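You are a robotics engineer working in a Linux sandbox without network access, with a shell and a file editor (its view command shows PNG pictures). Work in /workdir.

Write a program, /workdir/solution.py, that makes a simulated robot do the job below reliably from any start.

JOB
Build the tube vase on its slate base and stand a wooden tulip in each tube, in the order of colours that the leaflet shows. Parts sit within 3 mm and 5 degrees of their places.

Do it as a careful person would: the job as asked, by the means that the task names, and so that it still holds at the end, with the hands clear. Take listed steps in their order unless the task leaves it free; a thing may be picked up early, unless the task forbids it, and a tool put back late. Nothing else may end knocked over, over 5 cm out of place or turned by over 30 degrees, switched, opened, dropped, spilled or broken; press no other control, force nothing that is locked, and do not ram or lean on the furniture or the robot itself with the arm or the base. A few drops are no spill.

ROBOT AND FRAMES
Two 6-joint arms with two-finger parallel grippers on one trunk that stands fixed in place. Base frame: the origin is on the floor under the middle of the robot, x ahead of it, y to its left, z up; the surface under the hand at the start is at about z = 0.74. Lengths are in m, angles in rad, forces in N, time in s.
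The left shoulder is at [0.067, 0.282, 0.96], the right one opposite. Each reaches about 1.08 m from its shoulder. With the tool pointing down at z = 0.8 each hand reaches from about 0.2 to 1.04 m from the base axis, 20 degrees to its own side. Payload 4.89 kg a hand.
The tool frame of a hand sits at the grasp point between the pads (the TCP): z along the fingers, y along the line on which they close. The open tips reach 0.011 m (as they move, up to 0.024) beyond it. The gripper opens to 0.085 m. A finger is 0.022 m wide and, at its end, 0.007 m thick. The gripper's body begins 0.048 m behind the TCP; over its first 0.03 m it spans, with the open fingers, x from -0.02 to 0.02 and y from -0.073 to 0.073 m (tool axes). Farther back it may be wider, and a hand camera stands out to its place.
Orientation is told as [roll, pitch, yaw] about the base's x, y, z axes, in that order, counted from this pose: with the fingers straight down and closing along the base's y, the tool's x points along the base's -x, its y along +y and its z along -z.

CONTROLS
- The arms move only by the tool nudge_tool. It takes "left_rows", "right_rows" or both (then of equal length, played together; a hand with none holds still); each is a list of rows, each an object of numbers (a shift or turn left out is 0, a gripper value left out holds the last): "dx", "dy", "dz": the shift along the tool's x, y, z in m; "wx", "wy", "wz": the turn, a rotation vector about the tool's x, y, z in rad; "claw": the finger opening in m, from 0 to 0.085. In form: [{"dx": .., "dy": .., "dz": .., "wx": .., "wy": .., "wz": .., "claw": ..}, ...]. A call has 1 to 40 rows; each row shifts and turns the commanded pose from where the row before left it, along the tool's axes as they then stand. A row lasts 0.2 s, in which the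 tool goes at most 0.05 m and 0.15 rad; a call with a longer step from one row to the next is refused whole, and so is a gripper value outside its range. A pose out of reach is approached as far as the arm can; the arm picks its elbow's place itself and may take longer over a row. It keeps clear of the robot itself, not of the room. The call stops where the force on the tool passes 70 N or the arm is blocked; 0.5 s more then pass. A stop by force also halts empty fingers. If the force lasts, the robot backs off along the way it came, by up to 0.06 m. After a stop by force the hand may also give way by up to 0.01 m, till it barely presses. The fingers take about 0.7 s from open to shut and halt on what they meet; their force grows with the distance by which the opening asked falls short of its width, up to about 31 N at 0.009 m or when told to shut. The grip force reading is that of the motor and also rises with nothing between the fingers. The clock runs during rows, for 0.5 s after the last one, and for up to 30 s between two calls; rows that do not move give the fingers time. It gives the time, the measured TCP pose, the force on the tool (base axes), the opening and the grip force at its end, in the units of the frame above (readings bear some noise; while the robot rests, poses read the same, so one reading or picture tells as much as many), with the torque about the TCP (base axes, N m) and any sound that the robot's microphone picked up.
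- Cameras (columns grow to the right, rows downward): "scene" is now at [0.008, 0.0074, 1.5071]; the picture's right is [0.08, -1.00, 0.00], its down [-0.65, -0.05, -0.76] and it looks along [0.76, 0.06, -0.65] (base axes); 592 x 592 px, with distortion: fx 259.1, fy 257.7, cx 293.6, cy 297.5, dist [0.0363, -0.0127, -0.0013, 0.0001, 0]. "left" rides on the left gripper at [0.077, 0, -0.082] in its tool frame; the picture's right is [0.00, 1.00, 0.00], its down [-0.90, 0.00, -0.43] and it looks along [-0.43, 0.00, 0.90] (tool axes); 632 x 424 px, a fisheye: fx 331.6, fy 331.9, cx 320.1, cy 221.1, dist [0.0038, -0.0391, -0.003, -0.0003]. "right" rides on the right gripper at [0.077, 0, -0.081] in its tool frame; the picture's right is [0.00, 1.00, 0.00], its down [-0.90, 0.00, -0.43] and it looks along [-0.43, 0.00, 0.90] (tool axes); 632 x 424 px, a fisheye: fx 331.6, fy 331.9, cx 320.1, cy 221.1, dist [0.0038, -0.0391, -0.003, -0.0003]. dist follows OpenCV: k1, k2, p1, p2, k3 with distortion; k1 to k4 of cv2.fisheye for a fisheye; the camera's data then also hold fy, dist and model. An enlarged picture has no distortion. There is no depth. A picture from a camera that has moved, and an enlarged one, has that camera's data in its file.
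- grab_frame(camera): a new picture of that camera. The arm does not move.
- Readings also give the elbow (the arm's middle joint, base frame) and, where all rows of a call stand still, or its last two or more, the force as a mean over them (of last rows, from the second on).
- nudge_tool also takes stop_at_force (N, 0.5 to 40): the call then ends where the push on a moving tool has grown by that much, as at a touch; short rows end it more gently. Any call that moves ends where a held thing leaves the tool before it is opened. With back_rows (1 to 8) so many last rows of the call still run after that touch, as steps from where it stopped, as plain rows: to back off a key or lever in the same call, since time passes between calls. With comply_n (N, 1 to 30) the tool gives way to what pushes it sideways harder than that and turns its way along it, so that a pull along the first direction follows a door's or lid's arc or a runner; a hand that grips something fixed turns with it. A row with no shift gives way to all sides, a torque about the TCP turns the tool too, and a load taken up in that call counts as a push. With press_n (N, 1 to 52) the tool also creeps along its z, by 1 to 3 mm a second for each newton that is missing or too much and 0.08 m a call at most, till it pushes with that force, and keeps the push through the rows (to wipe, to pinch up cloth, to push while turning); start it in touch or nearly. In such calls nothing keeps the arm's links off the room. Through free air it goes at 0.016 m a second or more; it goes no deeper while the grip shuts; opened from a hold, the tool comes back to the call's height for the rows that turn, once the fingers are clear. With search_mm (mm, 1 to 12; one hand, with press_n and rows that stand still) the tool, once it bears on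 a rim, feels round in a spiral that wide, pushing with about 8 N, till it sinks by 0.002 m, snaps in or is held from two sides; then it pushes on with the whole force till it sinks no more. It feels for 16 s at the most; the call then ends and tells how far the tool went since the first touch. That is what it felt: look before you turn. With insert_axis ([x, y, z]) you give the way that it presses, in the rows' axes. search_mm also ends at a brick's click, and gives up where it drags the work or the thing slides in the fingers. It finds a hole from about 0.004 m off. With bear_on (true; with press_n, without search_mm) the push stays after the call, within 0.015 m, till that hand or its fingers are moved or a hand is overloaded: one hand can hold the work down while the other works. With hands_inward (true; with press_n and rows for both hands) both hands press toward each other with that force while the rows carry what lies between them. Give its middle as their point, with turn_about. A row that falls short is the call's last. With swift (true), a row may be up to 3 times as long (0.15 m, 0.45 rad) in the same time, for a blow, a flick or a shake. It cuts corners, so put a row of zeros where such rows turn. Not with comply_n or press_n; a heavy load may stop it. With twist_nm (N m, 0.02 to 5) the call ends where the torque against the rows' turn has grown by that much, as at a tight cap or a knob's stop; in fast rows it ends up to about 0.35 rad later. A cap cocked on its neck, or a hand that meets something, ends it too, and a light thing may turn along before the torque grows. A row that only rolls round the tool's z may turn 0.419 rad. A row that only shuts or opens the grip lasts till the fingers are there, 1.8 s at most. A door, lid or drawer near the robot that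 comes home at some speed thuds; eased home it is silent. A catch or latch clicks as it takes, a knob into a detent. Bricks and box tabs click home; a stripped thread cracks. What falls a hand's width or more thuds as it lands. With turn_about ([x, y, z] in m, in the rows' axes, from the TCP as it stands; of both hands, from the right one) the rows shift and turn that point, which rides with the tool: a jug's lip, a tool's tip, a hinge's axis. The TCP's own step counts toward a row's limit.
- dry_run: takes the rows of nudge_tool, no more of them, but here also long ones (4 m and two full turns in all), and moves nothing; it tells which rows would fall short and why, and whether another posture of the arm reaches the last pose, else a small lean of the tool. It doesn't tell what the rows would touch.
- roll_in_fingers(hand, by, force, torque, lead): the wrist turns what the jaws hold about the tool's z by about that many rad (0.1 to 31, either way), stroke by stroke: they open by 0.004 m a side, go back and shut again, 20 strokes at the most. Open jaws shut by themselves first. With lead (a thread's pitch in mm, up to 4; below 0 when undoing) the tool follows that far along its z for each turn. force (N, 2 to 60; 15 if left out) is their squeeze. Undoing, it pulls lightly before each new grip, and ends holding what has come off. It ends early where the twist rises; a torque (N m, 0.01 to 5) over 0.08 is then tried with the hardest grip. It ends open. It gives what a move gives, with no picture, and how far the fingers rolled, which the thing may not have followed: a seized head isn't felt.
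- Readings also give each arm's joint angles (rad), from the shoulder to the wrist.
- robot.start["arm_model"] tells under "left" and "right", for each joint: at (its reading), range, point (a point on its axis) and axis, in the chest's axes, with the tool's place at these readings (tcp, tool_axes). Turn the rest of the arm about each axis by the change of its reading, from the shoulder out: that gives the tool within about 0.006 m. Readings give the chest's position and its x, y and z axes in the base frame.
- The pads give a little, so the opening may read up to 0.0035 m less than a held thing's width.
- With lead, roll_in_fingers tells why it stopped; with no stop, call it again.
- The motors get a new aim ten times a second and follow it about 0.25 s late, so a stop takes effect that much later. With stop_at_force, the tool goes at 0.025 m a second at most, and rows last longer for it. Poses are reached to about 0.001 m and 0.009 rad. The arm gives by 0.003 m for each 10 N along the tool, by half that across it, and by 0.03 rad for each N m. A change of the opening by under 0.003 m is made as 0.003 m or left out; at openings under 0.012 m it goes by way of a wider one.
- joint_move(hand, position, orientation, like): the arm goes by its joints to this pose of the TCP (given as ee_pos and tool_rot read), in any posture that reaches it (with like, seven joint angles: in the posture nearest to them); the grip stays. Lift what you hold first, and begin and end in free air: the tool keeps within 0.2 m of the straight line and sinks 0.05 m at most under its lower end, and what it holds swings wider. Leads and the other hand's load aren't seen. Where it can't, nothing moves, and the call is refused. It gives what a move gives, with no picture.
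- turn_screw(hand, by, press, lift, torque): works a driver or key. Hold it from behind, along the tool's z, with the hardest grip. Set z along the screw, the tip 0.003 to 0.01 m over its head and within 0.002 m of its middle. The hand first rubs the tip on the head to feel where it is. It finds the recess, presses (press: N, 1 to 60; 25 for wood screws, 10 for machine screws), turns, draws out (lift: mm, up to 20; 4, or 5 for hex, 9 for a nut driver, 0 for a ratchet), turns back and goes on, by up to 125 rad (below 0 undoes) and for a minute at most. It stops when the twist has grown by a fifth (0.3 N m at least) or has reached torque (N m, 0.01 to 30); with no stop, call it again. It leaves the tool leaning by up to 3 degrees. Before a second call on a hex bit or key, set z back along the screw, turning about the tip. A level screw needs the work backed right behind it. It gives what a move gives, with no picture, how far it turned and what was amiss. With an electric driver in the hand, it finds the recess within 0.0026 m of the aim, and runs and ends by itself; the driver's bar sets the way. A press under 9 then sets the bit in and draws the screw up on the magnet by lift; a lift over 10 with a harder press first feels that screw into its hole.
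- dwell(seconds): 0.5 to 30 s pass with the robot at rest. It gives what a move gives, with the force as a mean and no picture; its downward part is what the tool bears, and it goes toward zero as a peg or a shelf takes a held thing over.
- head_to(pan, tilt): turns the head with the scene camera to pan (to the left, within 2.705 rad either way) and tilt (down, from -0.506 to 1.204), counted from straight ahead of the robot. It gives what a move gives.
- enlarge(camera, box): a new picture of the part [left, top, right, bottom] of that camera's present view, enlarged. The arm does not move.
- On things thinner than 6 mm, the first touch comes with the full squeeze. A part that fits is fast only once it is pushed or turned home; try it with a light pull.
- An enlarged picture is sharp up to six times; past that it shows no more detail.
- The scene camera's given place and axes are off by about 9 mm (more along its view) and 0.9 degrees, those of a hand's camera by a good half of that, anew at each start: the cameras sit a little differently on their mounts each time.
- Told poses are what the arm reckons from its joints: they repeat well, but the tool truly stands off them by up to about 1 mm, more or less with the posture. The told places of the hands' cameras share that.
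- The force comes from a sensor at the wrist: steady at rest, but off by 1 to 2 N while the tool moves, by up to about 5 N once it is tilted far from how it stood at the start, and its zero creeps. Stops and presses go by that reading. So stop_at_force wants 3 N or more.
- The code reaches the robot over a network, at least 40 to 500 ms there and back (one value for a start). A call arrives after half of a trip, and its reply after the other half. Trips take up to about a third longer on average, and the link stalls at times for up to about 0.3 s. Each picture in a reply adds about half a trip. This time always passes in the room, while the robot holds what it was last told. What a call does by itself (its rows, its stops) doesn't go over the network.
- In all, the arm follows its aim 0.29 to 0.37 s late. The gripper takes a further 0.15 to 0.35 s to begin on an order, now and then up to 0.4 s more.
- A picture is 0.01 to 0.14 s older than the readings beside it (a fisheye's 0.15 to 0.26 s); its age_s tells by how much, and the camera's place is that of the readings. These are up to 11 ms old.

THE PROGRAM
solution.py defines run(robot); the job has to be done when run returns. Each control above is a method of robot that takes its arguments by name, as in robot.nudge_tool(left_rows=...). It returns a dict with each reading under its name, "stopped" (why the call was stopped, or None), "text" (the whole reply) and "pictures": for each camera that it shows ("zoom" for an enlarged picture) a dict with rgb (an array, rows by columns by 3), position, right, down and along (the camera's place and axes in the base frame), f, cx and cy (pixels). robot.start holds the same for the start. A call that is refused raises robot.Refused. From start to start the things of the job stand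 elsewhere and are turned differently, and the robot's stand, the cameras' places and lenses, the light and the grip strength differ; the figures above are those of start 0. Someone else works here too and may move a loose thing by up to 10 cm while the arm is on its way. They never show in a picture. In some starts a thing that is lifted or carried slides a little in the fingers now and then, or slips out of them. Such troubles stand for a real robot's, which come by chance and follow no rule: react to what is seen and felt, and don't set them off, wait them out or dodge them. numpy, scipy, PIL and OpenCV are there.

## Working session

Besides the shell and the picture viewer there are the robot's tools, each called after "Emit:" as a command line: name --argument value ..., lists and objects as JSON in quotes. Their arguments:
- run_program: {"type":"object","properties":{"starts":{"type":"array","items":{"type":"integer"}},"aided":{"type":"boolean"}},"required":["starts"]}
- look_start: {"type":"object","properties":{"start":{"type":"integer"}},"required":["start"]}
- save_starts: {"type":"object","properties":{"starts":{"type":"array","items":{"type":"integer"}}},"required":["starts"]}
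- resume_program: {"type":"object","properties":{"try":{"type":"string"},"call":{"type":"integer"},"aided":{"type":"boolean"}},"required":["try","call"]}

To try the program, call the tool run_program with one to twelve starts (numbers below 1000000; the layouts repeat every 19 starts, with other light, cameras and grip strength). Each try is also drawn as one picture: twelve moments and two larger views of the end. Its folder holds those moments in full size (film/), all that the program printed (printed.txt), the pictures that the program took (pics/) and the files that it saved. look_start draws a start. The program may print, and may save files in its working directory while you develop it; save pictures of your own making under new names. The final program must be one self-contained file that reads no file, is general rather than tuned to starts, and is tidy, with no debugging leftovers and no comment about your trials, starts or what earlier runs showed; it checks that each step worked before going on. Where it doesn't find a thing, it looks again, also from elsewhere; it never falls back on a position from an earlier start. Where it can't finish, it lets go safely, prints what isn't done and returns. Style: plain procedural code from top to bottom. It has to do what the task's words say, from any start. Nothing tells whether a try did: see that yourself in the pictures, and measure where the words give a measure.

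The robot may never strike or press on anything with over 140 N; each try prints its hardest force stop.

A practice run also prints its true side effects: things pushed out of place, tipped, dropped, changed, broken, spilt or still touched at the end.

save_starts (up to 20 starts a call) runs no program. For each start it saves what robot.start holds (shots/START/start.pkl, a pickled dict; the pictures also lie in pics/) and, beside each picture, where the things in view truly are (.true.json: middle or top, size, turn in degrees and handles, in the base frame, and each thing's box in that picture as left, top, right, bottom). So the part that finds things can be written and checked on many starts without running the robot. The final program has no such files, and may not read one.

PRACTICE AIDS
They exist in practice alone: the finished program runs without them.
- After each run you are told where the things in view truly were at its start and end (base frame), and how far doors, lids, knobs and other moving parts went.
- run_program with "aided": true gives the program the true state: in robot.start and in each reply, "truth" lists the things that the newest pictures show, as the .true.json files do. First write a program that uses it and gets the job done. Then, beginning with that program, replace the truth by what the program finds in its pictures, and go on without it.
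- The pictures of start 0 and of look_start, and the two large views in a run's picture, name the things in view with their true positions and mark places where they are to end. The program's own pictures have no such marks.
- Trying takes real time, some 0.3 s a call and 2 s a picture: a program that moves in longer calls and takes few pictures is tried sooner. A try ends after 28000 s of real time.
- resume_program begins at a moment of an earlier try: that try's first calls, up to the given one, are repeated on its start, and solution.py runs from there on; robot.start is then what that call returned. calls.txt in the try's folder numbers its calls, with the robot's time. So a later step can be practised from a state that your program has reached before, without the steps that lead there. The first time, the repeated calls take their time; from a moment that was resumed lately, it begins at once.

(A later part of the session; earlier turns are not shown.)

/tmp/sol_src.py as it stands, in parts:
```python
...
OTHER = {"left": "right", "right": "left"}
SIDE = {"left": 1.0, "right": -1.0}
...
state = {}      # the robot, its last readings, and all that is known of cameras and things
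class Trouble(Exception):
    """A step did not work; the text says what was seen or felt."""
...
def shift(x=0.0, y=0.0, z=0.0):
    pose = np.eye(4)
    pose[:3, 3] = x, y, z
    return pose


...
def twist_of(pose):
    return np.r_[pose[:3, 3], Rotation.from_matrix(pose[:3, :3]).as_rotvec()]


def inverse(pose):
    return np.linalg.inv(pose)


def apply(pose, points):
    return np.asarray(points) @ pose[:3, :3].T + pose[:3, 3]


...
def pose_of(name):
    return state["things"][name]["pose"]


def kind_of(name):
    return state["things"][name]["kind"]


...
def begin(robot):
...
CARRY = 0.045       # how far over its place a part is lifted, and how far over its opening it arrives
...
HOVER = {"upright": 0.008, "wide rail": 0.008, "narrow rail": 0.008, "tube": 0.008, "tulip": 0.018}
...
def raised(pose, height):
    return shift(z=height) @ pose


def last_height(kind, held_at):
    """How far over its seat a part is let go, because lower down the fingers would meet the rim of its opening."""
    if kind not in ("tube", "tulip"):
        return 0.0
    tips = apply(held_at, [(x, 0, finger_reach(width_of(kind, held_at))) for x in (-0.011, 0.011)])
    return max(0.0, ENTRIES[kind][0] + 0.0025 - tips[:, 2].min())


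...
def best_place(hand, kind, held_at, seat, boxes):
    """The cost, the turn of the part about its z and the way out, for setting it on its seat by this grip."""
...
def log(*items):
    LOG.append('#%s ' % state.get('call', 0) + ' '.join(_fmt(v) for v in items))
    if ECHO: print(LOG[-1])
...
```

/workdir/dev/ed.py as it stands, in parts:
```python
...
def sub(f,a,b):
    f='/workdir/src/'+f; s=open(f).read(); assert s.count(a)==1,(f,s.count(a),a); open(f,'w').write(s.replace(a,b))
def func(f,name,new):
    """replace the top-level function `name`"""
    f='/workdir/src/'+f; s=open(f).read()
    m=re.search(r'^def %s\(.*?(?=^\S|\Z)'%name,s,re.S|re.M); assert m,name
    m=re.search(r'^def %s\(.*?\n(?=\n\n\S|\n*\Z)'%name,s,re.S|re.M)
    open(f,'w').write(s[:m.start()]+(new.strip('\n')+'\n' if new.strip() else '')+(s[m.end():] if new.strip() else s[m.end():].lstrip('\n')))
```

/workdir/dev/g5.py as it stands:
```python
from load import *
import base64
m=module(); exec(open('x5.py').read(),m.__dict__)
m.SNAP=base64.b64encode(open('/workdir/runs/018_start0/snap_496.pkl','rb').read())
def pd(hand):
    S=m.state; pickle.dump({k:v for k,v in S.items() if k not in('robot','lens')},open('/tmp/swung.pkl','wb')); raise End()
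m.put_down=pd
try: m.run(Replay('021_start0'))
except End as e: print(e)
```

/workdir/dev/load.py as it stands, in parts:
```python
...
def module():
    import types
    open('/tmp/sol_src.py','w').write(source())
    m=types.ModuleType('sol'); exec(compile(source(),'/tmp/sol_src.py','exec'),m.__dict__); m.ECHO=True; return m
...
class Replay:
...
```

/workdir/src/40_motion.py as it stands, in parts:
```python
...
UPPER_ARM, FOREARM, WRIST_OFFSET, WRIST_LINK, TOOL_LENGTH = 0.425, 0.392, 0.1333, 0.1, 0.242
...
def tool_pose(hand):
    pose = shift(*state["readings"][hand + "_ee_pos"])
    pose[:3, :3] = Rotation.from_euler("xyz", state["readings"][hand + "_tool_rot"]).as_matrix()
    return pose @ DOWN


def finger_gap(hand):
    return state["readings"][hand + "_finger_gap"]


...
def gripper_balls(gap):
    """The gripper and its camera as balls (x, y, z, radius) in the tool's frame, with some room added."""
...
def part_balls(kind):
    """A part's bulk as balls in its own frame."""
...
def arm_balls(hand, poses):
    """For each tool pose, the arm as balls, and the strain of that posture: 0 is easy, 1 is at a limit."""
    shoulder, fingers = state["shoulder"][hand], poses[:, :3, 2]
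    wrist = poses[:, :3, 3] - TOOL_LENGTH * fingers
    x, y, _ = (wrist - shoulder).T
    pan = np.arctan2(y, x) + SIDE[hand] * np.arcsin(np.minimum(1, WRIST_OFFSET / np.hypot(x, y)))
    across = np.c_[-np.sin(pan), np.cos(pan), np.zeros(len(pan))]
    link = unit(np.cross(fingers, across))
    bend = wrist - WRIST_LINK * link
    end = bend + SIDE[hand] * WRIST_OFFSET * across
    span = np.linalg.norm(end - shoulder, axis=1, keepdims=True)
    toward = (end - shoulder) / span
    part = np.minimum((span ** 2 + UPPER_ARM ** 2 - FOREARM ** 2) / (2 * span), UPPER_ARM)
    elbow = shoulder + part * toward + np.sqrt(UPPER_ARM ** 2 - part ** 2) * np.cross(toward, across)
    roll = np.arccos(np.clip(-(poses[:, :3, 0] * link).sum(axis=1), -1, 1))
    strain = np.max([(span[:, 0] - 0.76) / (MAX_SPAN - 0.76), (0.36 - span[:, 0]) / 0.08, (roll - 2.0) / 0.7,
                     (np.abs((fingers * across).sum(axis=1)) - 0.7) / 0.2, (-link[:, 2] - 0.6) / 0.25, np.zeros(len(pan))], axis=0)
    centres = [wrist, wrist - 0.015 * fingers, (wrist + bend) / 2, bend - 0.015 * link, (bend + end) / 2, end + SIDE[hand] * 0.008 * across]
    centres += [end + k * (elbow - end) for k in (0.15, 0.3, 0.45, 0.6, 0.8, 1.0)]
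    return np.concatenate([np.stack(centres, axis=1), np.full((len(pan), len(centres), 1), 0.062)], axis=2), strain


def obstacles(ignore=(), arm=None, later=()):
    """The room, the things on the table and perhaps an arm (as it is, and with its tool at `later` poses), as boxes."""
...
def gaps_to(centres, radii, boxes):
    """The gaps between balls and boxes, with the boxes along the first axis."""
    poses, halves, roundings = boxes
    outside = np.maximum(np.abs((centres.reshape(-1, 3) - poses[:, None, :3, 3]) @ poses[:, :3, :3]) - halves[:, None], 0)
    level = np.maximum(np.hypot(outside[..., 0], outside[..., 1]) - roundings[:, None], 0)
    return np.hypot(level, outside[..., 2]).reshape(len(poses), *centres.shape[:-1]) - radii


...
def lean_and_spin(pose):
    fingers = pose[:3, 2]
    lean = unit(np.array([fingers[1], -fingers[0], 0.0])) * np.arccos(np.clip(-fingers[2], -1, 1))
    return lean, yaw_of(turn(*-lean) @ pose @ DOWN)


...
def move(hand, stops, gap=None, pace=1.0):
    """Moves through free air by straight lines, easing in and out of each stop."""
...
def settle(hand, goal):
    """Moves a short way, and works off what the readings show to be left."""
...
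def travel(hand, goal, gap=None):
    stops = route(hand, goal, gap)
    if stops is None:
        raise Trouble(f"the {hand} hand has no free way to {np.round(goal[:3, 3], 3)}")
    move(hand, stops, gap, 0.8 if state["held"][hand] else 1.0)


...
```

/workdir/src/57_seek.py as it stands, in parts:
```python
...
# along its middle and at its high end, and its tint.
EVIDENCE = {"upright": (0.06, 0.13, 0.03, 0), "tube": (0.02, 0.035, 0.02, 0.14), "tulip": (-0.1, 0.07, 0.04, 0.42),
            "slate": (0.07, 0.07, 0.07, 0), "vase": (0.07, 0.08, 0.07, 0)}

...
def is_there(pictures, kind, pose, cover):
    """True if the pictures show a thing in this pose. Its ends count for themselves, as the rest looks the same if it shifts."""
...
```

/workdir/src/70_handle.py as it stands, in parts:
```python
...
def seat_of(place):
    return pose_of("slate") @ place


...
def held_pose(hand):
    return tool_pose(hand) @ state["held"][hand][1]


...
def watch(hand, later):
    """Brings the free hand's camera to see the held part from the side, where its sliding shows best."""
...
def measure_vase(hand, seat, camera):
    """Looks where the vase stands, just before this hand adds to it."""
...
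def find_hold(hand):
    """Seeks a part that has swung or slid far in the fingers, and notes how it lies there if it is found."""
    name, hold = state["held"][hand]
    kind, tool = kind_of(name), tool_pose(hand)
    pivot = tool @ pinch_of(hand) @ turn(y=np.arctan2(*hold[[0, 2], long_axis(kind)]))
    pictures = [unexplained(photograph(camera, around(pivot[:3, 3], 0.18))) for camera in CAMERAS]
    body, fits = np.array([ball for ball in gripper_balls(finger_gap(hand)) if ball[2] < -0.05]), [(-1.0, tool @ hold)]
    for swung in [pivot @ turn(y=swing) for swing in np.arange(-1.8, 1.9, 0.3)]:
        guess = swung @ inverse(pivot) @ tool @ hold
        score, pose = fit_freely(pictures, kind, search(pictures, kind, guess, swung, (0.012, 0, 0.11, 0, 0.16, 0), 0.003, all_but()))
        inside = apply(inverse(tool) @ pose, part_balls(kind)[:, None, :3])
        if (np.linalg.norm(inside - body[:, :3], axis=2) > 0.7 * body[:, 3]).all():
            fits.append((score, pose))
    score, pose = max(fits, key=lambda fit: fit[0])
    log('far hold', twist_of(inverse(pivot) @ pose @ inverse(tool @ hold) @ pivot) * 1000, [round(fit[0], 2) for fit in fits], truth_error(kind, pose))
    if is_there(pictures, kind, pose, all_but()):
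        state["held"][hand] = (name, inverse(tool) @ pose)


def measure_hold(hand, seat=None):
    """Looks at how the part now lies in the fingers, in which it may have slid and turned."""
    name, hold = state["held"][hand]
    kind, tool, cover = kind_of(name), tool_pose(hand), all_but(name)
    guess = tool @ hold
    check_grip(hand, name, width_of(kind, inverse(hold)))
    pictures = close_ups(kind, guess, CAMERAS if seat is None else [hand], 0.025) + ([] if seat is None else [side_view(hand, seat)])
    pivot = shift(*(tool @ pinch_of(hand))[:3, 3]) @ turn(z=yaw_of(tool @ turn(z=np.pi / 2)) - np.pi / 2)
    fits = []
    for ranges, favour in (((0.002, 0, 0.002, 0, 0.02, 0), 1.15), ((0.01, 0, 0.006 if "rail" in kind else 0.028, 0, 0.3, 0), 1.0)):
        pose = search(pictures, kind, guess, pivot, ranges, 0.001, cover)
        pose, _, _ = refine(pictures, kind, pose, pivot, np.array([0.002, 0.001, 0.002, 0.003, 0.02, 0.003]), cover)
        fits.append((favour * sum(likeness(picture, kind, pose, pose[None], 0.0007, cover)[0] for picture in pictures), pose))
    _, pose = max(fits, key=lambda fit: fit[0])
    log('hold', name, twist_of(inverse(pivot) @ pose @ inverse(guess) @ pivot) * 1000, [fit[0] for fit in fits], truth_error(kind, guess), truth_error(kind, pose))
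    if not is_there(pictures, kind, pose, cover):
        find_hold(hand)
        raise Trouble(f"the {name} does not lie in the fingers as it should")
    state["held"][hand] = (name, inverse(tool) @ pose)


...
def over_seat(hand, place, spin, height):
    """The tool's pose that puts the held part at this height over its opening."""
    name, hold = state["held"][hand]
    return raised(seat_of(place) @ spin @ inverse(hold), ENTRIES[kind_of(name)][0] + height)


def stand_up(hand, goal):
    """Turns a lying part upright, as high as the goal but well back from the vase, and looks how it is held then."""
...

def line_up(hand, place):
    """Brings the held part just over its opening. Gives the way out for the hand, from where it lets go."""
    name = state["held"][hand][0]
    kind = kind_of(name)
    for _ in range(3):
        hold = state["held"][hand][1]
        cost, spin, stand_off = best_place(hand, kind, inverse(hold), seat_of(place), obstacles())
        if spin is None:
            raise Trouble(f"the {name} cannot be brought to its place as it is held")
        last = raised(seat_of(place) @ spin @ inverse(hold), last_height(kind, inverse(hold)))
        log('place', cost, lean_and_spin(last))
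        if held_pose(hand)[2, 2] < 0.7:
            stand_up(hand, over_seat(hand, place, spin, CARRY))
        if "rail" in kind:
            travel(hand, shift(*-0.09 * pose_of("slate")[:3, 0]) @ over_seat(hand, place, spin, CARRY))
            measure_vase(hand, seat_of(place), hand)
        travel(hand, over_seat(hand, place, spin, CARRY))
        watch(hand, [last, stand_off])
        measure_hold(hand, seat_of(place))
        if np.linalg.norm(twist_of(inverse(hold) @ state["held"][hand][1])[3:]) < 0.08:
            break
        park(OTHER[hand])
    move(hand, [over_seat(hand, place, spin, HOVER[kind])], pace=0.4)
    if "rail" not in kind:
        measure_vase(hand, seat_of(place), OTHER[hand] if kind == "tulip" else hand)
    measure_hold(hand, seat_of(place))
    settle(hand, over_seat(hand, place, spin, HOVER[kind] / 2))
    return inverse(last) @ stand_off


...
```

```bash
cd /workdir && python - <<'E'
import re,glob,numpy as np
R={}
for d in sorted(x for r in ('018','019','020','021','022') for x in glob.glob('runs/%s*'%r)):
    prev=''
    for l in open(d+'/log.txt'):
        k=re.match(r'#(\d+) +there ([a-z ]+?) (-?[\d.e-]+) \[([^\]]*)\] \[([^\]]*)\]',l)
        if k and k[2]=='tulip':
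            v=np.array(k[4].split(),float); n=np.array(k[5].split(),float)
            if 0.25<v[3]<0.85: print(d[5:],k[1],prev.split()[1],k[3],v,n.astype(int),re.findall(r'E\([^)]*\)',prev)[-1:])
        prev=l
E
```

```text
019_start0 663 hold 0.06536 [0.12 0.14 0.4  0.81] [ 6 70 66 76] ['E(0.0 1.5 2.1 tilt 0)']
019_start0 668 seated 0.09945 [0.12 0.17 0.25 0.78] [  4 147 198 109] ['E(-0.2 4.3 -0.4 tilt 2)']
019_start0 690 hold 0.1581 [0.26 0.23 0.4  0.82] [ 54 114  66 116] ['E(0.9 1.9 1.5 tilt 2)']
019_start0 701 hold 0.08144 [0.08 0.15 0.16 0.72] [16 77 66 80] ['E(-0.1 1.9 1.5 tilt 1)']
019_start0 706 seated 0.1054 [0.11 0.18 0.16 0.82] [  9 148 198 114] ['E(0.3 1.7 0.4 tilt 4)']
019_start0 737 hold 0.1092 [0.07 0.18 0.26 0.71] [16 68 66 83] ['E(-0.4 1.6 2.7 tilt 0)']
019_start0 742 seated 0.0814 [0.06 0.15 0.24 0.79] [ 12 148 198 114] ['E(-0.1 1.2 0.7 tilt 3)']
019_start0 764 hold -0.1408 [0.02 0.03 0.04 0.28] [ 50  96  33 112] ['E(-35.8 6.8 -28.5 tilt 77)']
019_start0 767 far 0.1041 [0.05 0.17 0.33 0.81] [ 26 144 128 145] ['E(1.1 1.6 0.1 tilt 77)']
019_start0 793 seated 0.07374 [0.19 0.14 0.18 0.71] [ 14 174 165 133] ['E(0.5 1.5 1.1 tilt 5)']
019_start0 796 seated -0.03791 [0.14 0.03 0.09 0.42] [ 22 150 130 123] ['E(3.5 6.8 -2.1 tilt 8)']
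019_start0 799 seated 0.01728 [0.26 0.11 0.15 0.44] [ 13 109 132  92] ['E(7.5 8.6 -3.3 tilt 4)']
019_start0 802 seated -0.03418 [0.13 0.04 0.09 0.42] [ 22 150 129 122] ['E(3.5 6.7 -2.4 tilt 8)']
019_start0 946 seated 0.07027 [0.16 0.14 0.25 0.7 ] [ 16 174 198 137] ['E(1.2 1.3 0.9 tilt 5)']
019_start0 949 seated -0.007268 [0.13 0.13 0.14 0.41] [  9 109 132  88] ['E(7.4 7.8 -2.7 tilt 4)']
019_start0 952 seated 0.02221 [0.26 0.1  0.15 0.44] [ 19 115 132  90] ['E(8.1 8.5 -4.4 tilt 4)']
019_start0 955 seated -0.02067 [0.04 0.05 0.08 0.43] [ 23 151 128 124] ['E(4.2 6.7 -2.9 tilt 8)']
019_start0 1105 seated 0.02919 [0.25 0.1  0.15 0.45] [ 13 109 132  91] ['E(8.4 8.8 -3.4 tilt 4)']
019_start0 1108 seated 0.07085 [0.16 0.14 0.25 0.7 ] [ 16 174 198 137] ['E(1.2 1.3 0.9 tilt 5)']
019_start0 1111 seated -0.02491 [0.08 0.05 0.08 0.44] [ 21 146 126 120] ['E(4.2 6.5 -2.2 tilt 8)']
019_start0 1242 seated 0.02888 [0.26 0.1  0.15 0.45] [ 13 109 132  91] ['E(7.8 8.6 -3.4 tilt 4)']
019_start0 1245 seated 0.07289 [0.16 0.14 0.25 0.71] [ 16 174 198 137] ['E(0.9 1.4 0.9 tilt 5)']
019_start0 1248 seated -0.02606 [0.08 0.04 0.08 0.43] [ 21 152 128 123] ['E(3.8 6.4 -2.2 tilt 8)']
019_start0 1404 seated 0.02178 [0.22 0.09 0.16 0.46] [ 20 114 132  88] ['E(7.9 8.4 -3.9 tilt 4)']
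019_start0 1407 seated 0.07176 [0.16 0.14 0.25 0.7 ] [ 16 174 198 137] ['E(1.2 1.3 0.6 tilt 5)']
019_start0 1410 seated -0.02826 [0.06 0.04 0.08 0.43] [ 22 150 128 125] ['E(4.2 6.7 -3.1 tilt 8)']
019_start0 1567 seated 0.02375 [0.26 0.1  0.15 0.44] [ 13 109 132  90] ['E(7.9 8.4 -3.6 tilt 4)']
019_start0 1570 seated 0.0732 [0.17 0.14 0.25 0.71] [ 16 174 198 137] ['E(1.0 1.2 1.0 tilt 5)']
019_start0 1573 seated -0.02695 [0.12 0.04 0.07 0.44] [ 19 152 128 122] ['E(4.1 6.6 -1.8 tilt 8)']
019_start0 1729 seated 0.02408 [0.21 0.09 0.15 0.45] [ 13 106 132  87] ['E(8.6 9.1 -3.4 tilt 4)']
019_start0 1732 seated 0.07392 [0.17 0.14 0.24 0.71] [ 16 174 198 137] ['E(1.1 1.4 0.8 tilt 5)']
019_start0 1735 seated -0.025 [0.08 0.04 0.08 0.45] [ 21 145 126 121] ['E(3.9 6.7 -2.3 tilt 8)']
019_start0 1872 seated 0.03282 [0.21 0.1  0.14 0.45] [ 20 116 132  91] ['E(7.7 8.5 -3.5 tilt 4)']
019_start0 1875 seated 0.07388 [0.17 0.14 0.26 0.71] [ 16 174 198 137] ['E(0.8 1.2 0.7 tilt 5)']
019_start0 1878 seated -0.03433 [0.06 0.04 0.09 0.43] [ 22 155 132 128] ['E(3.9 6.7 -2.5 tilt 8)']
019_start0 2037 seated 0.02714 [0.25 0.1  0.15 0.45] [ 13 108 132  94] ['E(7.7 8.6 -3.1 tilt 4)']
019_start0 2040 seated 0.07049 [0.17 0.14 0.24 0.71] [ 16 174 198 137] ['E(0.8 1.4 0.9 tilt 5)']
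019_start0 2043 seated -0.0197 [0.06 0.05 0.08 0.43] [ 23 147 128 124] ['E(3.8 6.5 -2.9 tilt 8)']
019_start0 2179 seated 0.03567 [0.21 0.11 0.15 0.46] [ 20 111 132  92] ['E(7.9 8.7 -3.3 tilt 4)']
019_start0 2182 seated 0.07171 [0.15 0.14 0.24 0.72] [ 16 174 198 135] ['E(1.2 1.6 1.1 tilt 5)']
019_start0 2185 seated -0.02267 [0.09 0.05 0.08 0.43] [ 21 150 128 122] ['E(3.9 6.4 -2.2 tilt 8)']
019_start0 2315 seated 0.02819 [0.21 0.1  0.15 0.46] [ 13 108 132  86] ['E(8.6 8.9 -3.7 tilt 4)']
019_start0 2318 seated 0.0709 [0.17 0.14 0.24 0.7 ] [ 16 174 198 137] ['E(1.3 1.3 0.6 tilt 5)']
019_start0 2321 seated -0.0232 [0.05 0.05 0.07 0.42] [ 23 151 131 126] ['E(4.3 6.6 -3.0 tilt 8)']
019_start0 2456 seated 0.02538 [0.23 0.1  0.15 0.45] [ 20 113 132  89] ['E(8.0 8.5 -3.8 tilt 4)']
019_start0 2459 seated 0.06906 [0.15 0.14 0.23 0.72] [ 16 174 198 135] ['E(1.3 1.6 1.0 tilt 5)']
019_start0 2462 seated -0.02425 [0.06 0.05 0.08 0.45] [ 22 150 127 123] ['E(3.9 6.5 -2.3 tilt 8)']
019_start0 2624 seated 0.0279 [0.26 0.1  0.15 0.46] [ 13 106 132  91] ['E(8.0 8.4 -3.5 tilt 4)']
019_start0 2627 seated 0.07203 [0.17 0.14 0.23 0.71] [ 16 174 198 137] ['E(1.1 1.3 0.7 tilt 5)']
019_start0 2630 seated -0.02492 [0.09 0.05 0.08 0.45] [ 21 146 127 121] ['E(4.1 6.6 -2.5 tilt 8)']
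019_start0 2771 seated 0.02801 [0.23 0.1  0.15 0.47] [ 20 116 132  89] ['E(7.8 8.5 -3.7 tilt 4)']
019_start0 2774 seated 0.06899 [0.15 0.14 0.24 0.72] [ 16 174 198 135] ['E(1.4 1.7 0.8 tilt 5)']
019_start0 2777 seated -0.03459 [0.08 0.04 0.09 0.43] [ 22 154 129 127] ['E(3.9 6.8 -2.8 tilt 8)']
019_start39 483 hold 0.1651 [0.15 0.24 0.42 0.68] [ 65  97  66 118] ['E(0.9 -0.4 2.8 tilt 0)']
019_start39 494 hold 0.1035 [0.11 0.17 0.35 0.75] [11 67 66 72] ['E(-0.1 0.3 1.6 tilt 1)']
019_start39 499 seated 0.1102 [0.1  0.18 0.3  0.81] [ 20 146 198 113] ['E(0.3 0.2 0.6 tilt 4)']
019_start39 521 hold 0.171 [0.16 0.24 0.34 0.71] [ 58  99  50 120] ['E(0.6 -1.5 2.8 tilt 0)']
019_start39 532 hold 0.0748 [0.11 0.14 0.21 0.61] [11 67 66 79] ['E(0.0 0.1 1.2 tilt 1)']
019_start39 537 seated 0.07098 [0.04 0.14 0.11 0.68] [ 37 172 198 133] ['E(-0.5 0.0 1.5 tilt 4)']
019_start39 559 hold 0.2264 [0.21 0.3  0.38 0.79] [ 62  97  66 120] ['E(0.6 -0.5 2.0 tilt 0)']
019_start39 570 hold 0.1031 [0.05 0.17 0.23 0.66] [11 64 52 78] ['E(0.6 -0.3 2.7 tilt 0)']
019_start39 575 seated 0.0566 [0.07 0.13 0.28 0.69] [ 18 167 165 134] ['E(-0.4 -0.3 0.1 tilt 4)']
019_start39 597 hold 0.1581 [0.14 0.23 0.4  0.68] [ 54  96  66 118] ['E(-0.2 0.5 2.6 tilt 0)']
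019_start39 608 hold 0.0841 [0.08 0.15 0.25 0.67] [ 9 67 50 78] ['E(1.2 -0.3 0.9 tilt 1)']
019_start39 613 seated 0.09864 [0.19 0.17 0.23 0.7 ] [ 12 156 174 118] ['E(-0.2 0.6 0.0 tilt 4)']
019_start39 635 hold 0.154 [0.13 0.22 0.36 0.75] [ 54  99  66 118] ['E(0.2 0.2 2.8 tilt 0)']
019_start39 639 hold 0.1386 [0.12 0.21 0.26 0.75] [ 54 102  66 118] ['E(-0.1 0.6 2.5 tilt 0)']
019_start39 646 hold 0.09079 [0.1  0.16 0.25 0.57] [14 69 52 82] ['E(0.6 -0.5 3.9 tilt 0)']
019_start39 651 seated 0.08183 [0.03 0.15 0.31 0.54] [ 26 173 168 127] ['E(0.1 -0.4 0.3 tilt 2)']
019_start39 661 seated 0.08384 [0.21 0.15 0.26 0.64] [ 11 173 166 129] ['E(-0.3 0.2 0.1 tilt 2)']
019_start39 664 seated 0.1111 [0.21 0.18 0.22 0.72] [ 17 173 174 135] ['E(-0.2 0.9 -0.3 tilt 4)']
019_start39 667 seated 0.09594 [0.19 0.17 0.21 0.76] [ 21 170 166 138] ['E(0.7 0.3 0.2 tilt 4)']
019_start39 670 seated -0.00949 [0.07 0.13 0.14 0.41] [ 65 142 107 111] ['E(-9.4 -9.2 2.6 tilt 4)']
019_start39 673 seated -0.03846 [0.09 0.08 0.25 0.38] [ 80 148 132 124] ['E(-7.8 1.0 2.7 tilt 4)']
019_start39 676 seated -0.03816 [0.09 0.08 0.25 0.38] [ 81 148 132 125] ['E(-7.7 1.0 2.5 tilt 4)']
019_start39 679 seated -0.004537 [-0.    0.13  0.14  0.42] [ 65 140 132 109] ['E(-7.3 -6.6 2.7 tilt 4)']
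019_start39 797 seated 0.08802 [0.14 0.16 0.27 0.66] [ 14 168 166 129] ['E(0.1 0.2 -0.2 tilt 2)']
019_start39 800 seated 0.1107 [0.15 0.18 0.22 0.73] [ 17 173 172 136] ['E(-0.1 1.0 -0.4 tilt 4)']
019_start39 803 seated 0.1036 [0.18 0.17 0.17 0.78] [ 21 170 198 138] ['E(0.9 0.3 0.3 tilt 4)']
019_start39 806 seated -0.05668 [0.05 0.1  0.22 0.36] [ 75 148 132 124] ['E(-7.8 0.9 2.8 tilt 4)']
019_start39 809 seated -0.006188 [-0.01  0.13  0.13  0.41] [ 67 136 132 109] ['E(-7.2 -6.6 2.4 tilt 4)']
019_start39 941 seated 0.08176 [0.12 0.15 0.27 0.66] [ 14 168 166 129] ['E(-0.5 0.4 0.3 tilt 2)']
019_start39 944 seated 0.1109 [0.21 0.18 0.22 0.73] [ 17 173 174 136] ['E(-0.4 0.9 0.0 tilt 4)']
019_start39 947 seated 0.09498 [0.18 0.16 0.15 0.78] [ 22 173 198 138] ['E(0.6 0.3 0.1 tilt 4)']
019_start39 950 seated 0.0349 [0.06 0.1  0.23 0.46] [ 43 139 132 122] ['E(-6.4 1.1 0.9 tilt 4)']
019_start39 953 seated -0.03881 [0.21 0.15 0.07 0.38] [ 22 134 105 110] ['E(-9.1 -9.4 0.8 tilt 4)']
019_start39 1093 seated 0.02449 [0.07 0.1  0.24 0.44] [ 75 142 132 120] ['E(-6.4 1.2 1.9 tilt 4)']
019_start39 1096 seated 0.08634 [0.14 0.16 0.26 0.65] [ 12 170 166 129] ['E(-0.0 0.3 0.4 tilt 2)']
019_start39 1099 seated 0.1102 [0.22 0.18 0.21 0.73] [ 17 173 175 136] ['E(-0.1 1.0 -0.1 tilt 4)']
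019_start39 1102 seated 0.09639 [0.17 0.17 0.17 0.78] [ 22 173 198 138] ['E(0.8 0.2 -0.0 tilt 4)']
019_start39 1105 seated -0.006081 [-0.    0.13  0.12  0.41] [ 66 138 110 110] ['E(-7.3 -6.6 2.7 tilt 4)']
019_start39 1208 seated 0.03023 [0.02 0.1  0.24 0.46] [ 57 140 132 120] ['E(-6.0 1.0 1.3 tilt 4)']
019_start39 1211 seated 0.08718 [0.17 0.16 0.27 0.65] [ 11 167 166 129] ['E(0.1 0.2 0.3 tilt 2)']
019_start39 1214 seated 0.1143 [0.19 0.18 0.22 0.72] [ 15 173 173 136] ['E(-0.1 0.8 -0.2 tilt 4)']
019_start39 1217 seated 0.1059 [0.19 0.18 0.16 0.78] [ 21 170 198 138] ['E(0.7 0.1 0.4 tilt 4)']
019_start39 1220 seated -0.01615 [0.27 0.14 0.12 0.4 ] [ 18 136 106 107] ['E(-9.1 -9.3 2.1 tilt 4)']
019_start39 1350 seated 0.03026 [0.09 0.1  0.24 0.45] [ 78 143 132 120] ['E(-6.5 1.1 1.7 tilt 4)']
019_start39 1353 seated 0.08039 [0.14 0.15 0.26 0.66] [ 14 169 166 130] ['E(-0.3 0.4 -0.2 tilt 2)']
019_start39 1356 seated 0.11 [0.21 0.18 0.22 0.73] [ 17 173 174 135] ['E(-0.1 1.0 -0.2 tilt 4)']
019_start39 1359 seated 0.08549 [0.17 0.16 0.17 0.78] [ 22 173 198 138] ['E(0.9 0.2 -0.2 tilt 4)']
019_start39 1362 seated -0.008512 [-0.01  0.13  0.12  0.41] [ 66 138 111 110] ['E(-7.4 -6.6 2.6 tilt 4)']
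019_start39 1489 seated -0.05755 [0.05 0.1  0.22 0.36] [ 75 147 132 123] ['E(-7.9 1.0 3.1 tilt 4)']
019_start39 1492 seated 0.08102 [0.14 0.15 0.26 0.66] [ 12 168 166 129] ['E(-0.1 0.4 0.1 tilt 2)']
019_start39 1495 seated 0.1126 [0.22 0.18 0.21 0.73] [ 17 173 175 136] ['E(-0.2 1.0 -0.2 tilt 4)']
019_start39 1498 seated 0.08253 [0.18 0.15 0.16 0.78] [ 21 173 198 138] ['E(1.2 0.3 -0.4 tilt 4)']
019_start39 1501 seated 0.03129 [0.06 0.1  0.24 0.46] [ 75 142 132 120] ['E(-6.3 1.2 1.6 tilt 4)']
019_start39 1504 seated 0.01243 [-0.    0.13  0.11  0.43] [ 66 136 109 105] ['E(-7.3 -6.4 2.4 tilt 4)']
019_start44 437 hold 0.1587 [0.17 0.23 0.44 0.72] [ 57  98  66 116] ['E(-0.3 0.7 3.4 tilt 0)']
019_start44 448 hold 0.1077 [0.09 0.18 0.36 0.75] [16 71 66 80] ['E(0.4 0.2 1.1 tilt 0)']
019_start44 453 seated 0.1182 [0.18 0.19 0.29 0.83] [ 12 151 198 116] ['E(-0.3 0.6 -0.5 tilt 4)']
019_start44 475 hold 0.151 [0.15 0.22 0.42 0.57] [ 56 101  66 117] ['E(0.5 -0.0 0.8 tilt 0)']
019_start44 479 hold 0.17 [0.2  0.24 0.36 0.84] [ 56 101  66 118] ['E(1.1 -0.1 1.6 tilt 0)']
019_start44 486 hold 0.0273 [0.09 0.1  0.2  0.74] [15 70 66 76] ['E(-0.2 0.4 1.2 tilt 1)']
019_start44 491 seated 0.08869 [0.09 0.17 0.13 0.83] [ 14 156 179 123] ['E(-0.3 0.2 -1.0 tilt 4)']
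019_start44 513 hold 0.1846 [0.21 0.25 0.42 0.68] [ 58 104  66 117] ['E(1.4 -0.8 1.6 tilt 0)']
019_start44 524 hold 0.09782 [0.08 0.17 0.25 0.78] [12 84 66 77] ['E(0.9 -0.4 -0.1 tilt 0)']
019_start44 529 seated 0.09409 [0.1  0.16 0.28 0.84] [ 15 164 179 126] ['E(-0.1 -0.0 -0.2 tilt 5)']
019_start44 551 hold 0.1815 [0.19 0.25 0.4  0.78] [ 56  98  66 117] ['E(1.7 -0.1 2.1 tilt 0)']
019_start44 562 hold 0.1007 [0.07 0.17 0.3  0.76] [12 76 66 79] ['E(-0.3 -0.1 0.8 tilt 0)']
019_start44 600 hold 0.1101 [0.11 0.18 0.24 0.7 ] [12 78 66 84] ['E(-0.1 -0.1 1.5 tilt 0)']
019_start44 605 seated 0.1071 [0.17 0.18 0.32 0.73] [ 11 182 198 136] ['E(-0.2 0.3 -0.9 tilt 2)']
019_start44 615 seated 0.1266 [0.17 0.2  0.28 0.76] [ 24 178 198 145] ['E(0.4 0.4 -2.1 tilt 2)']
019_start44 618 seated 0.1098 [0.13 0.18 0.22 0.78] [ 15 178 192 135] ['E(0.1 -0.3 -2.9 tilt 4)']
019_start44 621 seated 0.1273 [0.18 0.2  0.27 0.79] [ 24 174 191 141] ['E(0.5 -0.1 -0.5 tilt 5)']
019_start44 624 seated 0.07672 [0.19 0.18 0.12 0.83] [ 23 178 184 139] ['E(-0.2 0.4 0.1 tilt 4)']
019_start44 627 seated 0.1178 [0.24 0.19 0.22 0.75] [ 23 129 134 109] ['E(0.2 0.3 -1.0 tilt 4)']
019_start83 477 hold 0.1347 [0.13 0.22 0.41 0.55] [ 55 100  66 121] ['E(1.8 0.2 4.6 tilt 0)']
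019_start83 481 hold 0.1146 [0.14 0.18 0.38 0.73] [ 56 101  66 121] ['E(2.2 0.0 3.4 tilt 1)']
019_start83 488 hold 0.03243 [0.02 0.1  0.31 0.66] [12 76 67 84] ['E(1.6 0.6 1.9 tilt 0)']
019_start83 493 seated 0.0585 [-0.02  0.13  0.25  0.76] [  8 158 198 120] ['E(2.2 1.7 -0.1 tilt 3)']
019_start83 515 hold 0.1206 [0.14 0.24 0.39 0.54] [ 67  98  66 121] ['E(1.7 0.3 3.5 tilt 0)']
019_start83 519 hold 0.1606 [0.13 0.23 0.34 0.82] [ 59  99  66 122] ['E(1.6 0.6 2.2 tilt 0)']
019_start83 526 hold 0.09051 [0.01 0.16 0.14 0.7 ] [12 65 66 78] ['E(1.3 0.4 1.1 tilt 1)']
019_start83 531 seated 0.05898 [0.13 0.13 0.12 0.67] [ 21 161 198 129] ['E(-0.1 -0.7 -0.4 tilt 5)']
019_start83 553 hold 0.152 [0.16 0.22 0.39 0.6 ] [ 69 102  66 122] ['E(1.6 0.6 2.2 tilt 0)']
019_start83 564 hold 0.04028 [0.03 0.11 0.23 0.67] [12 73 66 81] ['E(1.6 0.7 2.3 tilt 0)']
019_start83 569 seated 0.05861 [0.08 0.13 0.19 0.74] [ 17 164 195 129] ['E(1.9 -0.3 0.3 tilt 3)']
019_start83 591 hold 0.09684 [0.1  0.21 0.41 0.52] [ 56 100  66 121] ['E(3.8 0.1 5.2 tilt 1)']
019_start83 595 hold 0.111 [0.15 0.18 0.34 0.68] [ 54  99  66 121] ['E(2.9 0.1 4.1 tilt 0)']
019_start83 602 hold 0.0589 [0.04 0.13 0.25 0.72] [12 74 67 84] ['E(0.8 0.7 2.1 tilt 0)']
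019_start83 607 seated 0.06554 [0.17 0.14 0.23 0.75] [  9 156 198 120] ['E(1.1 0.4 0.5 tilt 5)']
019_start83 629 hold 0.1097 [0.04 0.18 0.37 0.72] [ 56  99  66 120] ['E(1.0 0.3 4.5 tilt 1)']
019_start83 633 hold 0.09191 [0.1  0.16 0.29 0.66] [ 56 100  66 121] ['E(3.2 0.3 4.4 tilt 1)']
019_start83 640 hold 0.116 [0.08 0.19 0.2  0.59] [16 71 66 86] ['E(1.1 0.6 2.5 tilt 0)']
019_start83 645 seated 0.07665 [0.13 0.15 0.2  0.69] [ 14 179 198 139] ['E(1.6 -0.3 0.4 tilt 2)']
019_start83 655 seated 0.1054 [0.13 0.18 0.18 0.75] [ 20 182 198 139] ['E(2.3 -0.9 -0.6 tilt 2)']
019_start83 658 seated 0.07899 [0.2  0.15 0.19 0.8 ] [ 21 179 198 141] ['E(1.6 -0.4 1.5 tilt 5)']
019_start83 661 seated 0.07969 [0.21 0.15 0.21 0.77] [ 22 174 198 140] ['E(1.9 -0.4 0.7 tilt 3)']
019_start83 664 seated 0.06538 [0.17 0.17 0.11 0.8 ] [ 22 176 180 139] ['E(1.8 -0.5 -0.7 tilt 5)']
019_start83 667 seated 0.08974 [0.21 0.16 0.21 0.79] [ 22 176 198 141] ['E(1.5 -0.4 0.2 tilt 3)']
020_start0 3 hold -0.1042 [0.08 0.01 0.   0.32] [ 49 108   0 104] ['E(-39.7 8.7 -29.7 tilt 72)']
020_start0 6 far 0.1185 [0.08 0.19 0.29 0.74] [ 23 181 127 170] ['E(8.5 1.8 0.4 tilt 72)']
020_start0 82 hold 0.08488 [0.08 0.15 0.31 0.73] [12 68 66 77] ['E(0.5 1.7 2.6 tilt 0)']
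020_start0 120 hold 0.08765 [0.1  0.16 0.28 0.66] [12 80 66 83] ['E(0.1 2.0 1.4 tilt 0)']
020_start0 135 seated 0.133 [0.   0.2  0.27 0.82] [  0  90 198  66] ['E(2.2 2.9 1.2 tilt 3)']
021_start0 3 hold -0.1091 [0.1  0.02 0.   0.31] [ 51 102   0 109] ['E(-38.8 8.3 -29.6 tilt 72)']
021_start0 33 spot -0.05115 [ 0.04  0.07 -0.01  0.47] [114 222 186 201] ['E(-42.1 26.9 0.8 tilt 104)']
022_start101 457 hold 0.08819 [0.12 0.16 0.32 0.72] [16 77 66 79] ['E(0.3 0.2 1.6 tilt 0)']
022_start101 499 hold 0.06884 [0.13 0.14 0.16 0.74] [11 71 66 81] ['E(0.9 -0.1 1.3 tilt 0)']
022_start101 537 hold 0.0736 [0.11 0.14 0.22 0.8 ] [16 75 66 76] ['E(0.9 0.1 1.9 tilt 0)']
022_start101 567 far 0.1725 [0.16 0.24 0.41 0.66] [ 37  62 115  95] ['E(-0.4 -0.8 -1.5 tilt 92)']
022_start101 581 seated 0.1537 [0.   0.22 0.23 0.83] [  0  90 198  66] ['E(-0.3 0.3 -0.5 tilt 4)']
022_start101 629 hold 0.08466 [0.09 0.15 0.24 0.72] [15 79 66 74] ['E(0.6 -0.7 1.2 tilt 0)']
022_start101 671 hold 0.1028 [0.12 0.17 0.26 0.64] [12 77 67 82] ['E(1.7 0.3 0.5 tilt 0)']
022_start102 442 hold -0.006777 [0.07 0.07 0.11 0.41] [ 55  83  66 100] ['E(-11.1 2.8 28.5 tilt 35)']
022_start102 511 hold 0.153 [0.13 0.22 0.4  0.78] [ 54 101  59 120] ['E(3.4 -0.2 4.3 tilt 0)']
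022_start102 521 hold 0.07208 [0.07 0.14 0.31 0.7 ] [12 79 67 87] ['E(1.7 0.9 2.1 tilt 0)']
022_start102 552 hold 0.1418 [0.18 0.21 0.35 0.78] [ 57 107  65 120] ['E(2.6 -0.5 1.7 tilt 0)']
022_start102 563 hold 0.09019 [0.07 0.16 0.14 0.8 ] [12 74 66 82] ['E(1.8 0.7 0.1 tilt 0)']
022_start102 590 hold -0.01108 [0.02 0.14 0.03 0.44] [ 48 110  67 114] ['E(3.5 -1.1 -6.1 tilt 65)']
022_start102 655 hold 0.09784 [0.11 0.17 0.3  0.79] [ 8 72 52 75] ['E(1.2 0.6 1.9 tilt 0)']
022_start102 686 hold 0.1146 [0.1  0.18 0.38 0.79] [ 52 109  63 120] ['E(2.4 0.6 2.7 tilt 1)']
022_start102 696 hold 0.0207 [0.07 0.09 0.22 0.73] [12 78 67 87] ['E(0.4 0.5 2.8 tilt 0)']
022_start102 738 hold 0.03818 [0.1  0.11 0.3  0.7 ] [16 79 66 87] ['E(-0.1 0.7 3.2 tilt 0)']
022_start103 454 hold 0.1379 [0.01 0.21 0.4  0.74] [13 69 66 74] ['E(-0.9 0.0 1.3 tilt 0)']
022_start103 485 hold 0.1658 [0.13 0.24 0.39 0.82] [ 76  99  66 120] ['E(0.2 -0.1 2.8 tilt 0)']
022_start103 496 hold 0.12 [0.12 0.21 0.16 0.72] [11 68 62 79] ['E(-0.1 0.7 1.9 tilt 1)']
022_start103 534 hold 0.08878 [0.1  0.16 0.25 0.69] [15 74 66 77] ['E(-0.4 0.5 4.2 tilt 0)']
022_start103 576 hold 0.05739 [0.09 0.13 0.25 0.68] [12 78 63 81] ['E(-0.7 0.5 2.7 tilt 0)']
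022_start103 618 hold 0.1223 [0.14 0.19 0.26 0.59] [12 77 57 82] ['E(-0.5 0.6 2.9 tilt 0)']
022_start103 633 seated 0.1228 [0.   0.19 0.26 0.8 ] [  0  90 192  66] ['E(0.2 2.6 1.9 tilt 4)']
022_start104 637 hold 0.07611 [0.07 0.15 0.37 0.75] [12 70 66 85] ['E(1.4 0.2 2.7 tilt 0)']
022_start104 672 hold 0.174 [0.16 0.24 0.36 0.83] [ 54  99  66 119] ['E(1.9 0.4 5.1 tilt 1)']
022_start104 679 hold 0.07013 [0.09 0.14 0.21 0.77] [15 72 60 81] ['E(1.4 0.1 3.9 tilt 0)']
022_start104 710 hold 0.1615 [0.12 0.23 0.47 0.82] [ 56 101  66 121] ['E(2.3 0.9 5.7 tilt 0)']
022_start104 714 hold 0.1551 [0.18 0.23 0.4  0.83] [ 56 104  66 120] ['E(1.7 0.7 4.5 tilt 0)']
022_start104 721 hold 0.08543 [0.08 0.16 0.28 0.73] [14 68 57 81] ['E(1.9 -0.4 3.4 tilt 0)']
022_start104 752 hold 0.1302 [0.09 0.2  0.46 0.72] [ 56 100  66 119] ['E(2.5 -0.6 5.3 tilt 0)']
022_start104 756 hold 0.1435 [0.17 0.21 0.42 0.83] [ 54  99  66 119] ['E(1.2 -0.2 4.7 tilt 0)']
022_start104 763 hold 0.06226 [0.08 0.13 0.24 0.72] [15 72 59 80] ['E(0.6 0.2 3.2 tilt 0)']
022_start104 794 hold 0.1508 [0.14 0.22 0.43 0.78] [ 56  99  66 119] ['E(1.4 0.3 5.2 tilt 1)']
022_start104 798 hold 0.1552 [0.18 0.23 0.4  0.8 ] [ 56  98  66 118] ['E(1.3 0.4 4.9 tilt 1)']
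022_start104 805 hold 0.1002 [0.08 0.17 0.19 0.58] [20 75 64 86] ['E(0.8 -0.4 7.3 tilt 0)']
022_start104 820 seated 0.1217 [0.   0.19 0.21 0.76] [  0  90 175  66] ['E(2.1 -0.4 2.9 tilt 4)']
022_start104 826 seated 0.1404 [0.   0.21 0.21 0.82] [  0  90 198  69] ['E(2.1 -0.5 3.6 tilt 4)']
022_start105 516 hold 0.1145 [0.16 0.18 0.43 0.63] [ 56 116  66 122] ['E(3.2 1.2 5.0 tilt 0)']
022_start105 520 hold 0.1192 [0.14 0.19 0.37 0.83] [ 56 115  66 120] ['E(2.9 1.4 4.8 tilt 1)']
022_start105 527 hold 0.03704 [0.   0.11 0.34 0.73] [12 82 67 78] ['E(2.3 1.1 2.8 tilt 0)']
022_start105 558 hold 0.09603 [0.1  0.17 0.38 0.63] [ 54 115  67 122] ['E(1.9 0.9 4.8 tilt 0)']
022_start105 562 hold 0.09496 [0.13 0.16 0.36 0.84] [ 54 115  67 121] ['E(2.4 1.3 4.4 tilt 0)']
022_start105 569 hold 0.03975 [0.08 0.11 0.2  0.73] [11 84 56 81] ['E(2.4 2.0 6.1 tilt 1)']
022_start105 600 hold 0.1003 [0.1  0.17 0.34 0.65] [ 56 115  66 120] ['E(2.2 1.7 4.3 tilt 0)']
022_start105 604 hold 0.05176 [0.09 0.12 0.35 0.71] [ 56 116  66 121] ['E(2.9 1.4 4.4 tilt 1)']
022_start105 611 hold 0.02023 [0.08 0.09 0.16 0.68] [11 86 57 81] ['E(1.7 0.9 5.0 tilt 0)']
022_start105 695 hold 0.08975 [0.1  0.16 0.41 0.8 ] [ 56 115  67 121] ['E(2.8 0.6 5.0 tilt 0)']
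022_start105 706 hold 0.08967 [0.07 0.16 0.21 0.78] [13 82 55 81] ['E(2.3 0.7 3.1 tilt 1)']
022_start105 733 hold 0.08351 [0.06 0.15 0.36 0.82] [ 54 115  66 121] ['E(1.6 1.6 5.8 tilt 1)']
022_start105 737 hold 0.07292 [0.16 0.14 0.33 0.77] [ 56 114  66 120] ['E(2.3 1.2 5.6 tilt 0)']
022_start105 744 hold 0.05558 [0.08 0.13 0.23 0.6 ] [16 84 54 83] ['E(1.4 1.8 4.2 tilt 0)']
022_start106 517 hold 0.1824 [0.17 0.25 0.45 0.82] [ 52 105  66 116] ['E(2.2 1.5 3.3 tilt 0)']
022_start106 528 hold 0.0816 [0.12 0.15 0.34 0.67] [12 76 66 80] ['E(1.4 1.7 1.0 tilt 0)']
022_start106 559 hold 0.1808 [0.18 0.25 0.43 0.77] [ 56 107  66 119] ['E(2.3 0.2 3.4 tilt 1)']
022_start106 568 hold 0.07574 [0.12 0.15 0.14 0.72] [11 78 61 80] ['E(1.2 0.7 1.8 tilt 0)']
022_start106 604 hold 0.1134 [0.1  0.18 0.21 0.7 ] [11 73 55 80] ['E(1.7 1.2 1.9 tilt 0)']
022_start106 646 hold 0.09329 [0.1  0.16 0.24 0.72] [12 73 59 76] ['E(1.0 1.2 -0.7 tilt 0)']
022_start106 674 hold 0.1378 [0.15 0.21 0.32 0.77] [ 52 108  66 117] ['E(1.6 0.2 1.1 tilt 0)']
022_start106 685 hold 0.05922 [0.14 0.13 0.14 0.62] [12 71 59 81] ['E(0.5 1.5 -0.5 tilt 0)']
```

```bash
cd /workdir/dev && cat > /tmp/e.py <<'E'
from ed import *
sub('40_motion.py','''    centres += [end + k * (elbow - end) for k in (0.15, 0.3, 0.45, 0.6, 0.8, 1.0)]
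''','''    centres += [end + k * (elbow - end) for k in (0.15, 0.3, 0.45, 0.6, 0.8, 1.0)]
    centres += [elbow + k * (shoulder - elbow) - SIDE[hand] * WRIST_OFFSET * across for k in (0.0, 0.2, 0.4)]
''')
sub('57_seek.py','"tulip": (-0.1, 0.07, 0.04, 0.42)','"tulip": (-0.1, 0.06, 0.04, 0.45)')
sub('57_seek.py','"vase": (0.07, 0.08, 0.07, 0)','"vase": (0.05, 0.04, 0.05, 0)')
sub('70_handle.py','''        inside = apply(inverse(tool) @ pose, part_balls(kind)[:, None, :3])
        if (np.linalg.norm(inside - body[:, :3], axis=2) > 0.7 * body[:, 3]).all():
''','''        inside = apply(inverse(tool) @ pose, part_balls(kind)[:, None, :3])
        past_body = kind == "tulip" and (inverse(tool) @ pose)[0, 2] * hold[0, 2] < 0
        if not past_body and (np.linalg.norm(inside - body[:, :3], axis=2) > 0.7 * body[:, 3]).all():
''')
sub('70_handle.py','''    if not is_there(pictures, kind, pose, cover):
        find_hold(hand)
        raise Trouble(f"the {name} does not lie in the fingers as it should")
    state["held"][hand] = (name, inverse(tool) @ pose)
''','''    seen = is_there(pictures, kind, pose, cover)
    if seen:
        state["held"][hand] = (name, inverse(tool) @ pose)
    if not seen or np.linalg.norm(twist_of(inverse(guess) @ pose)[3:]) > 0.11:
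        find_hold(hand)
        raise Trouble(f"the {name} does not lie in the fingers as it should")
''')
func('70_handle.py','line_up','''
def line_up(hand, place):
    """Brings the held part just over its opening. Gives the way out for the hand, from where it lets go."""
    name, hold = state["held"][hand]
    kind = kind_of(name)
    cost, spin, stand_off = best_place(hand, kind, inverse(hold), seat_of(place), obstacles())
    if cost == np.inf:
        raise Trouble(f"the {name} cannot be brought to its place as it is held")
    last = raised(seat_of(place) @ spin @ inverse(hold), last_height(kind, inverse(hold)))
    log('place', cost, lean_and_spin(last))
    if held_pose(hand)[2, 2] < 0.7:
        stand_up(hand, over_seat(hand, place, spin, CARRY))
    if "rail" in kind:
        travel(hand, shift(*-0.09 * pose_of("slate")[:3, 0]) @ over_seat(hand, place, spin, CARRY))
        measure_vase(hand, seat_of(place), hand)
    travel(hand, over_seat(hand, place, spin, CARRY))
    watch(hand, [last, stand_off])
    measure_hold(hand, seat_of(place))
    move(hand, [over_seat(hand, place, spin, HOVER[kind])], pace=0.4)
    if "rail" not in kind:
        measure_vase(hand, seat_of(place), OTHER[hand] if kind == "tulip" else hand)
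    measure_hold(hand, seat_of(place))
    settle(hand, over_seat(hand, place, spin, HOVER[kind] / 2))
    return inverse(last) @ stand_off
''')
E
PYTHONPATH=. python /tmp/e.py && cat > g8.py <<'E'
# closest approach between the two arms' ball models, per call; blocked calls are printed
from load import *
m=module(); m.ECHO=False
rows=[]
for d in sorted(x for r in sys.argv[1:] for x in glob.glob('/workdir/runs/%s*'%r)):
    run=d.split('/')[-1]; rp=Replay(run)
    try: m.begin(rp)
    except Exception: continue
    m.state['things']={}; m.state['keep over']=0
    for i,(name,kw,r) in enumerate(rp.log):
        if name!='nudge_tool': continue
        m.state['readings']=r; g=[]
        for h in m.HANDS:
            boxes=[c[2:] for c in m.obstacles(arm=m.OTHER[h])]; T=m.tool_pose(h); A=m.arm_balls(h,T[None])[0][0]; B=m.gripper_balls(m.finger_gap(h))
            C=np.vstack([A,np.c_[m.apply(T,B[:,:3]),B[:,3]]]); G=m.gaps_to(C[:,:3],C[:,3],boxes); k=np.unravel_index(G.argmin(),G.shape); g.append((round(G.min(),3),int(k[0]),int(k[1])))
        if 'would meet' in r['text']: print('BLOCKED',run,i,g)
        else: rows.append((min(g)[0],run,i,g))
rows.sort(); seen=set()
for r in rows:
    key=(r[1],r[2]//40)
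    if key not in seen and len(seen)<14: seen.add(key); print(r[1:])
E
OMP_NUM_THREADS=1 timeout 570 python g8.py 019_start4 019_start8 022 | sed 's/np.float64//g'; OMP_NUM_THREADS=1 timeout 500 python g5.py | grep -E "far hold|there|TROUBLE" | cut -c1-250
```

```text
BLOCKED 022_start104 165 [((-0.015), 0, 12), ((0.0), 13, 0)]
BLOCKED 022_start104 168 [((-0.016), 0, 12), ((0.0), 13, 0)]
BLOCKED 022_start104 171 [((-0.016), 0, 12), ((0.0), 13, 0)]
BLOCKED 022_start104 257 [((-0.003), 2, 12), ((-0.003), 13, 1)]
BLOCKED 022_start104 260 [((-0.003), 2, 12), ((-0.003), 13, 1)]
BLOCKED 022_start104 264 [((-0.003), 2, 12), ((-0.003), 13, 1)]
('022_start106', 286, [((0.036), 4, 21), ((-0.037), 0, 3)])
('022_start105', 84, [((0.019), 0, 21), ((-0.033), 0, 0)])
('022_start106', 279, [((0.036), 4, 21), ((-0.023), 0, 3)])
('022_start104', 173, [((-0.016), 0, 12), ((0.0), 13, 0)])
('022_start104', 393, [((-0.016), 0, 12), ((0.002), 13, 0)])
('022_start101', 210, [((-0.015), 0, 3), ((0.033), 4, 31)])
('019_start44', 208, [((-0.014), 0, 3), ((0.035), 4, 31)])
('022_start105', 213, [((-0.012), 0, 3), ((0.038), 4, 31)])
('019_start83', 478, [((-0.003), 0, 49), ((0.033), 0, 51)])
('019_start83', 599, [((-0.003), 0, 29), ((0.032), 0, 51)])
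('022_start104', 261, [((-0.003), 2, 12), ((-0.003), 13, 1)])
('019_start83', 482, [((-0.002), 0, 29), ((0.034), 0, 51)])
('022_start102', 512, [((-0.002), 0, 49), ((0.034), 0, 51)])
('022_start102', 691, [((-0.002), 0, 29), ((0.034), 0, 51)])
#496    there tulip -0.1391 [0.1 0.02 0 0.31] [51 102 0 109]
#496 far hold [68.87 2.412 40.8 -7.322 1251 4.806] [-1 0.02 0.03 0.01 0.05 0.06 0.04 0.12 0.23 0.01] T?
#496    there tulip 0.1136 [0.04 0.17 0.3 0.73] [28 180 127 170]
#496 TROUBLE the tulip 3 does not lie in the fingers as it should
```

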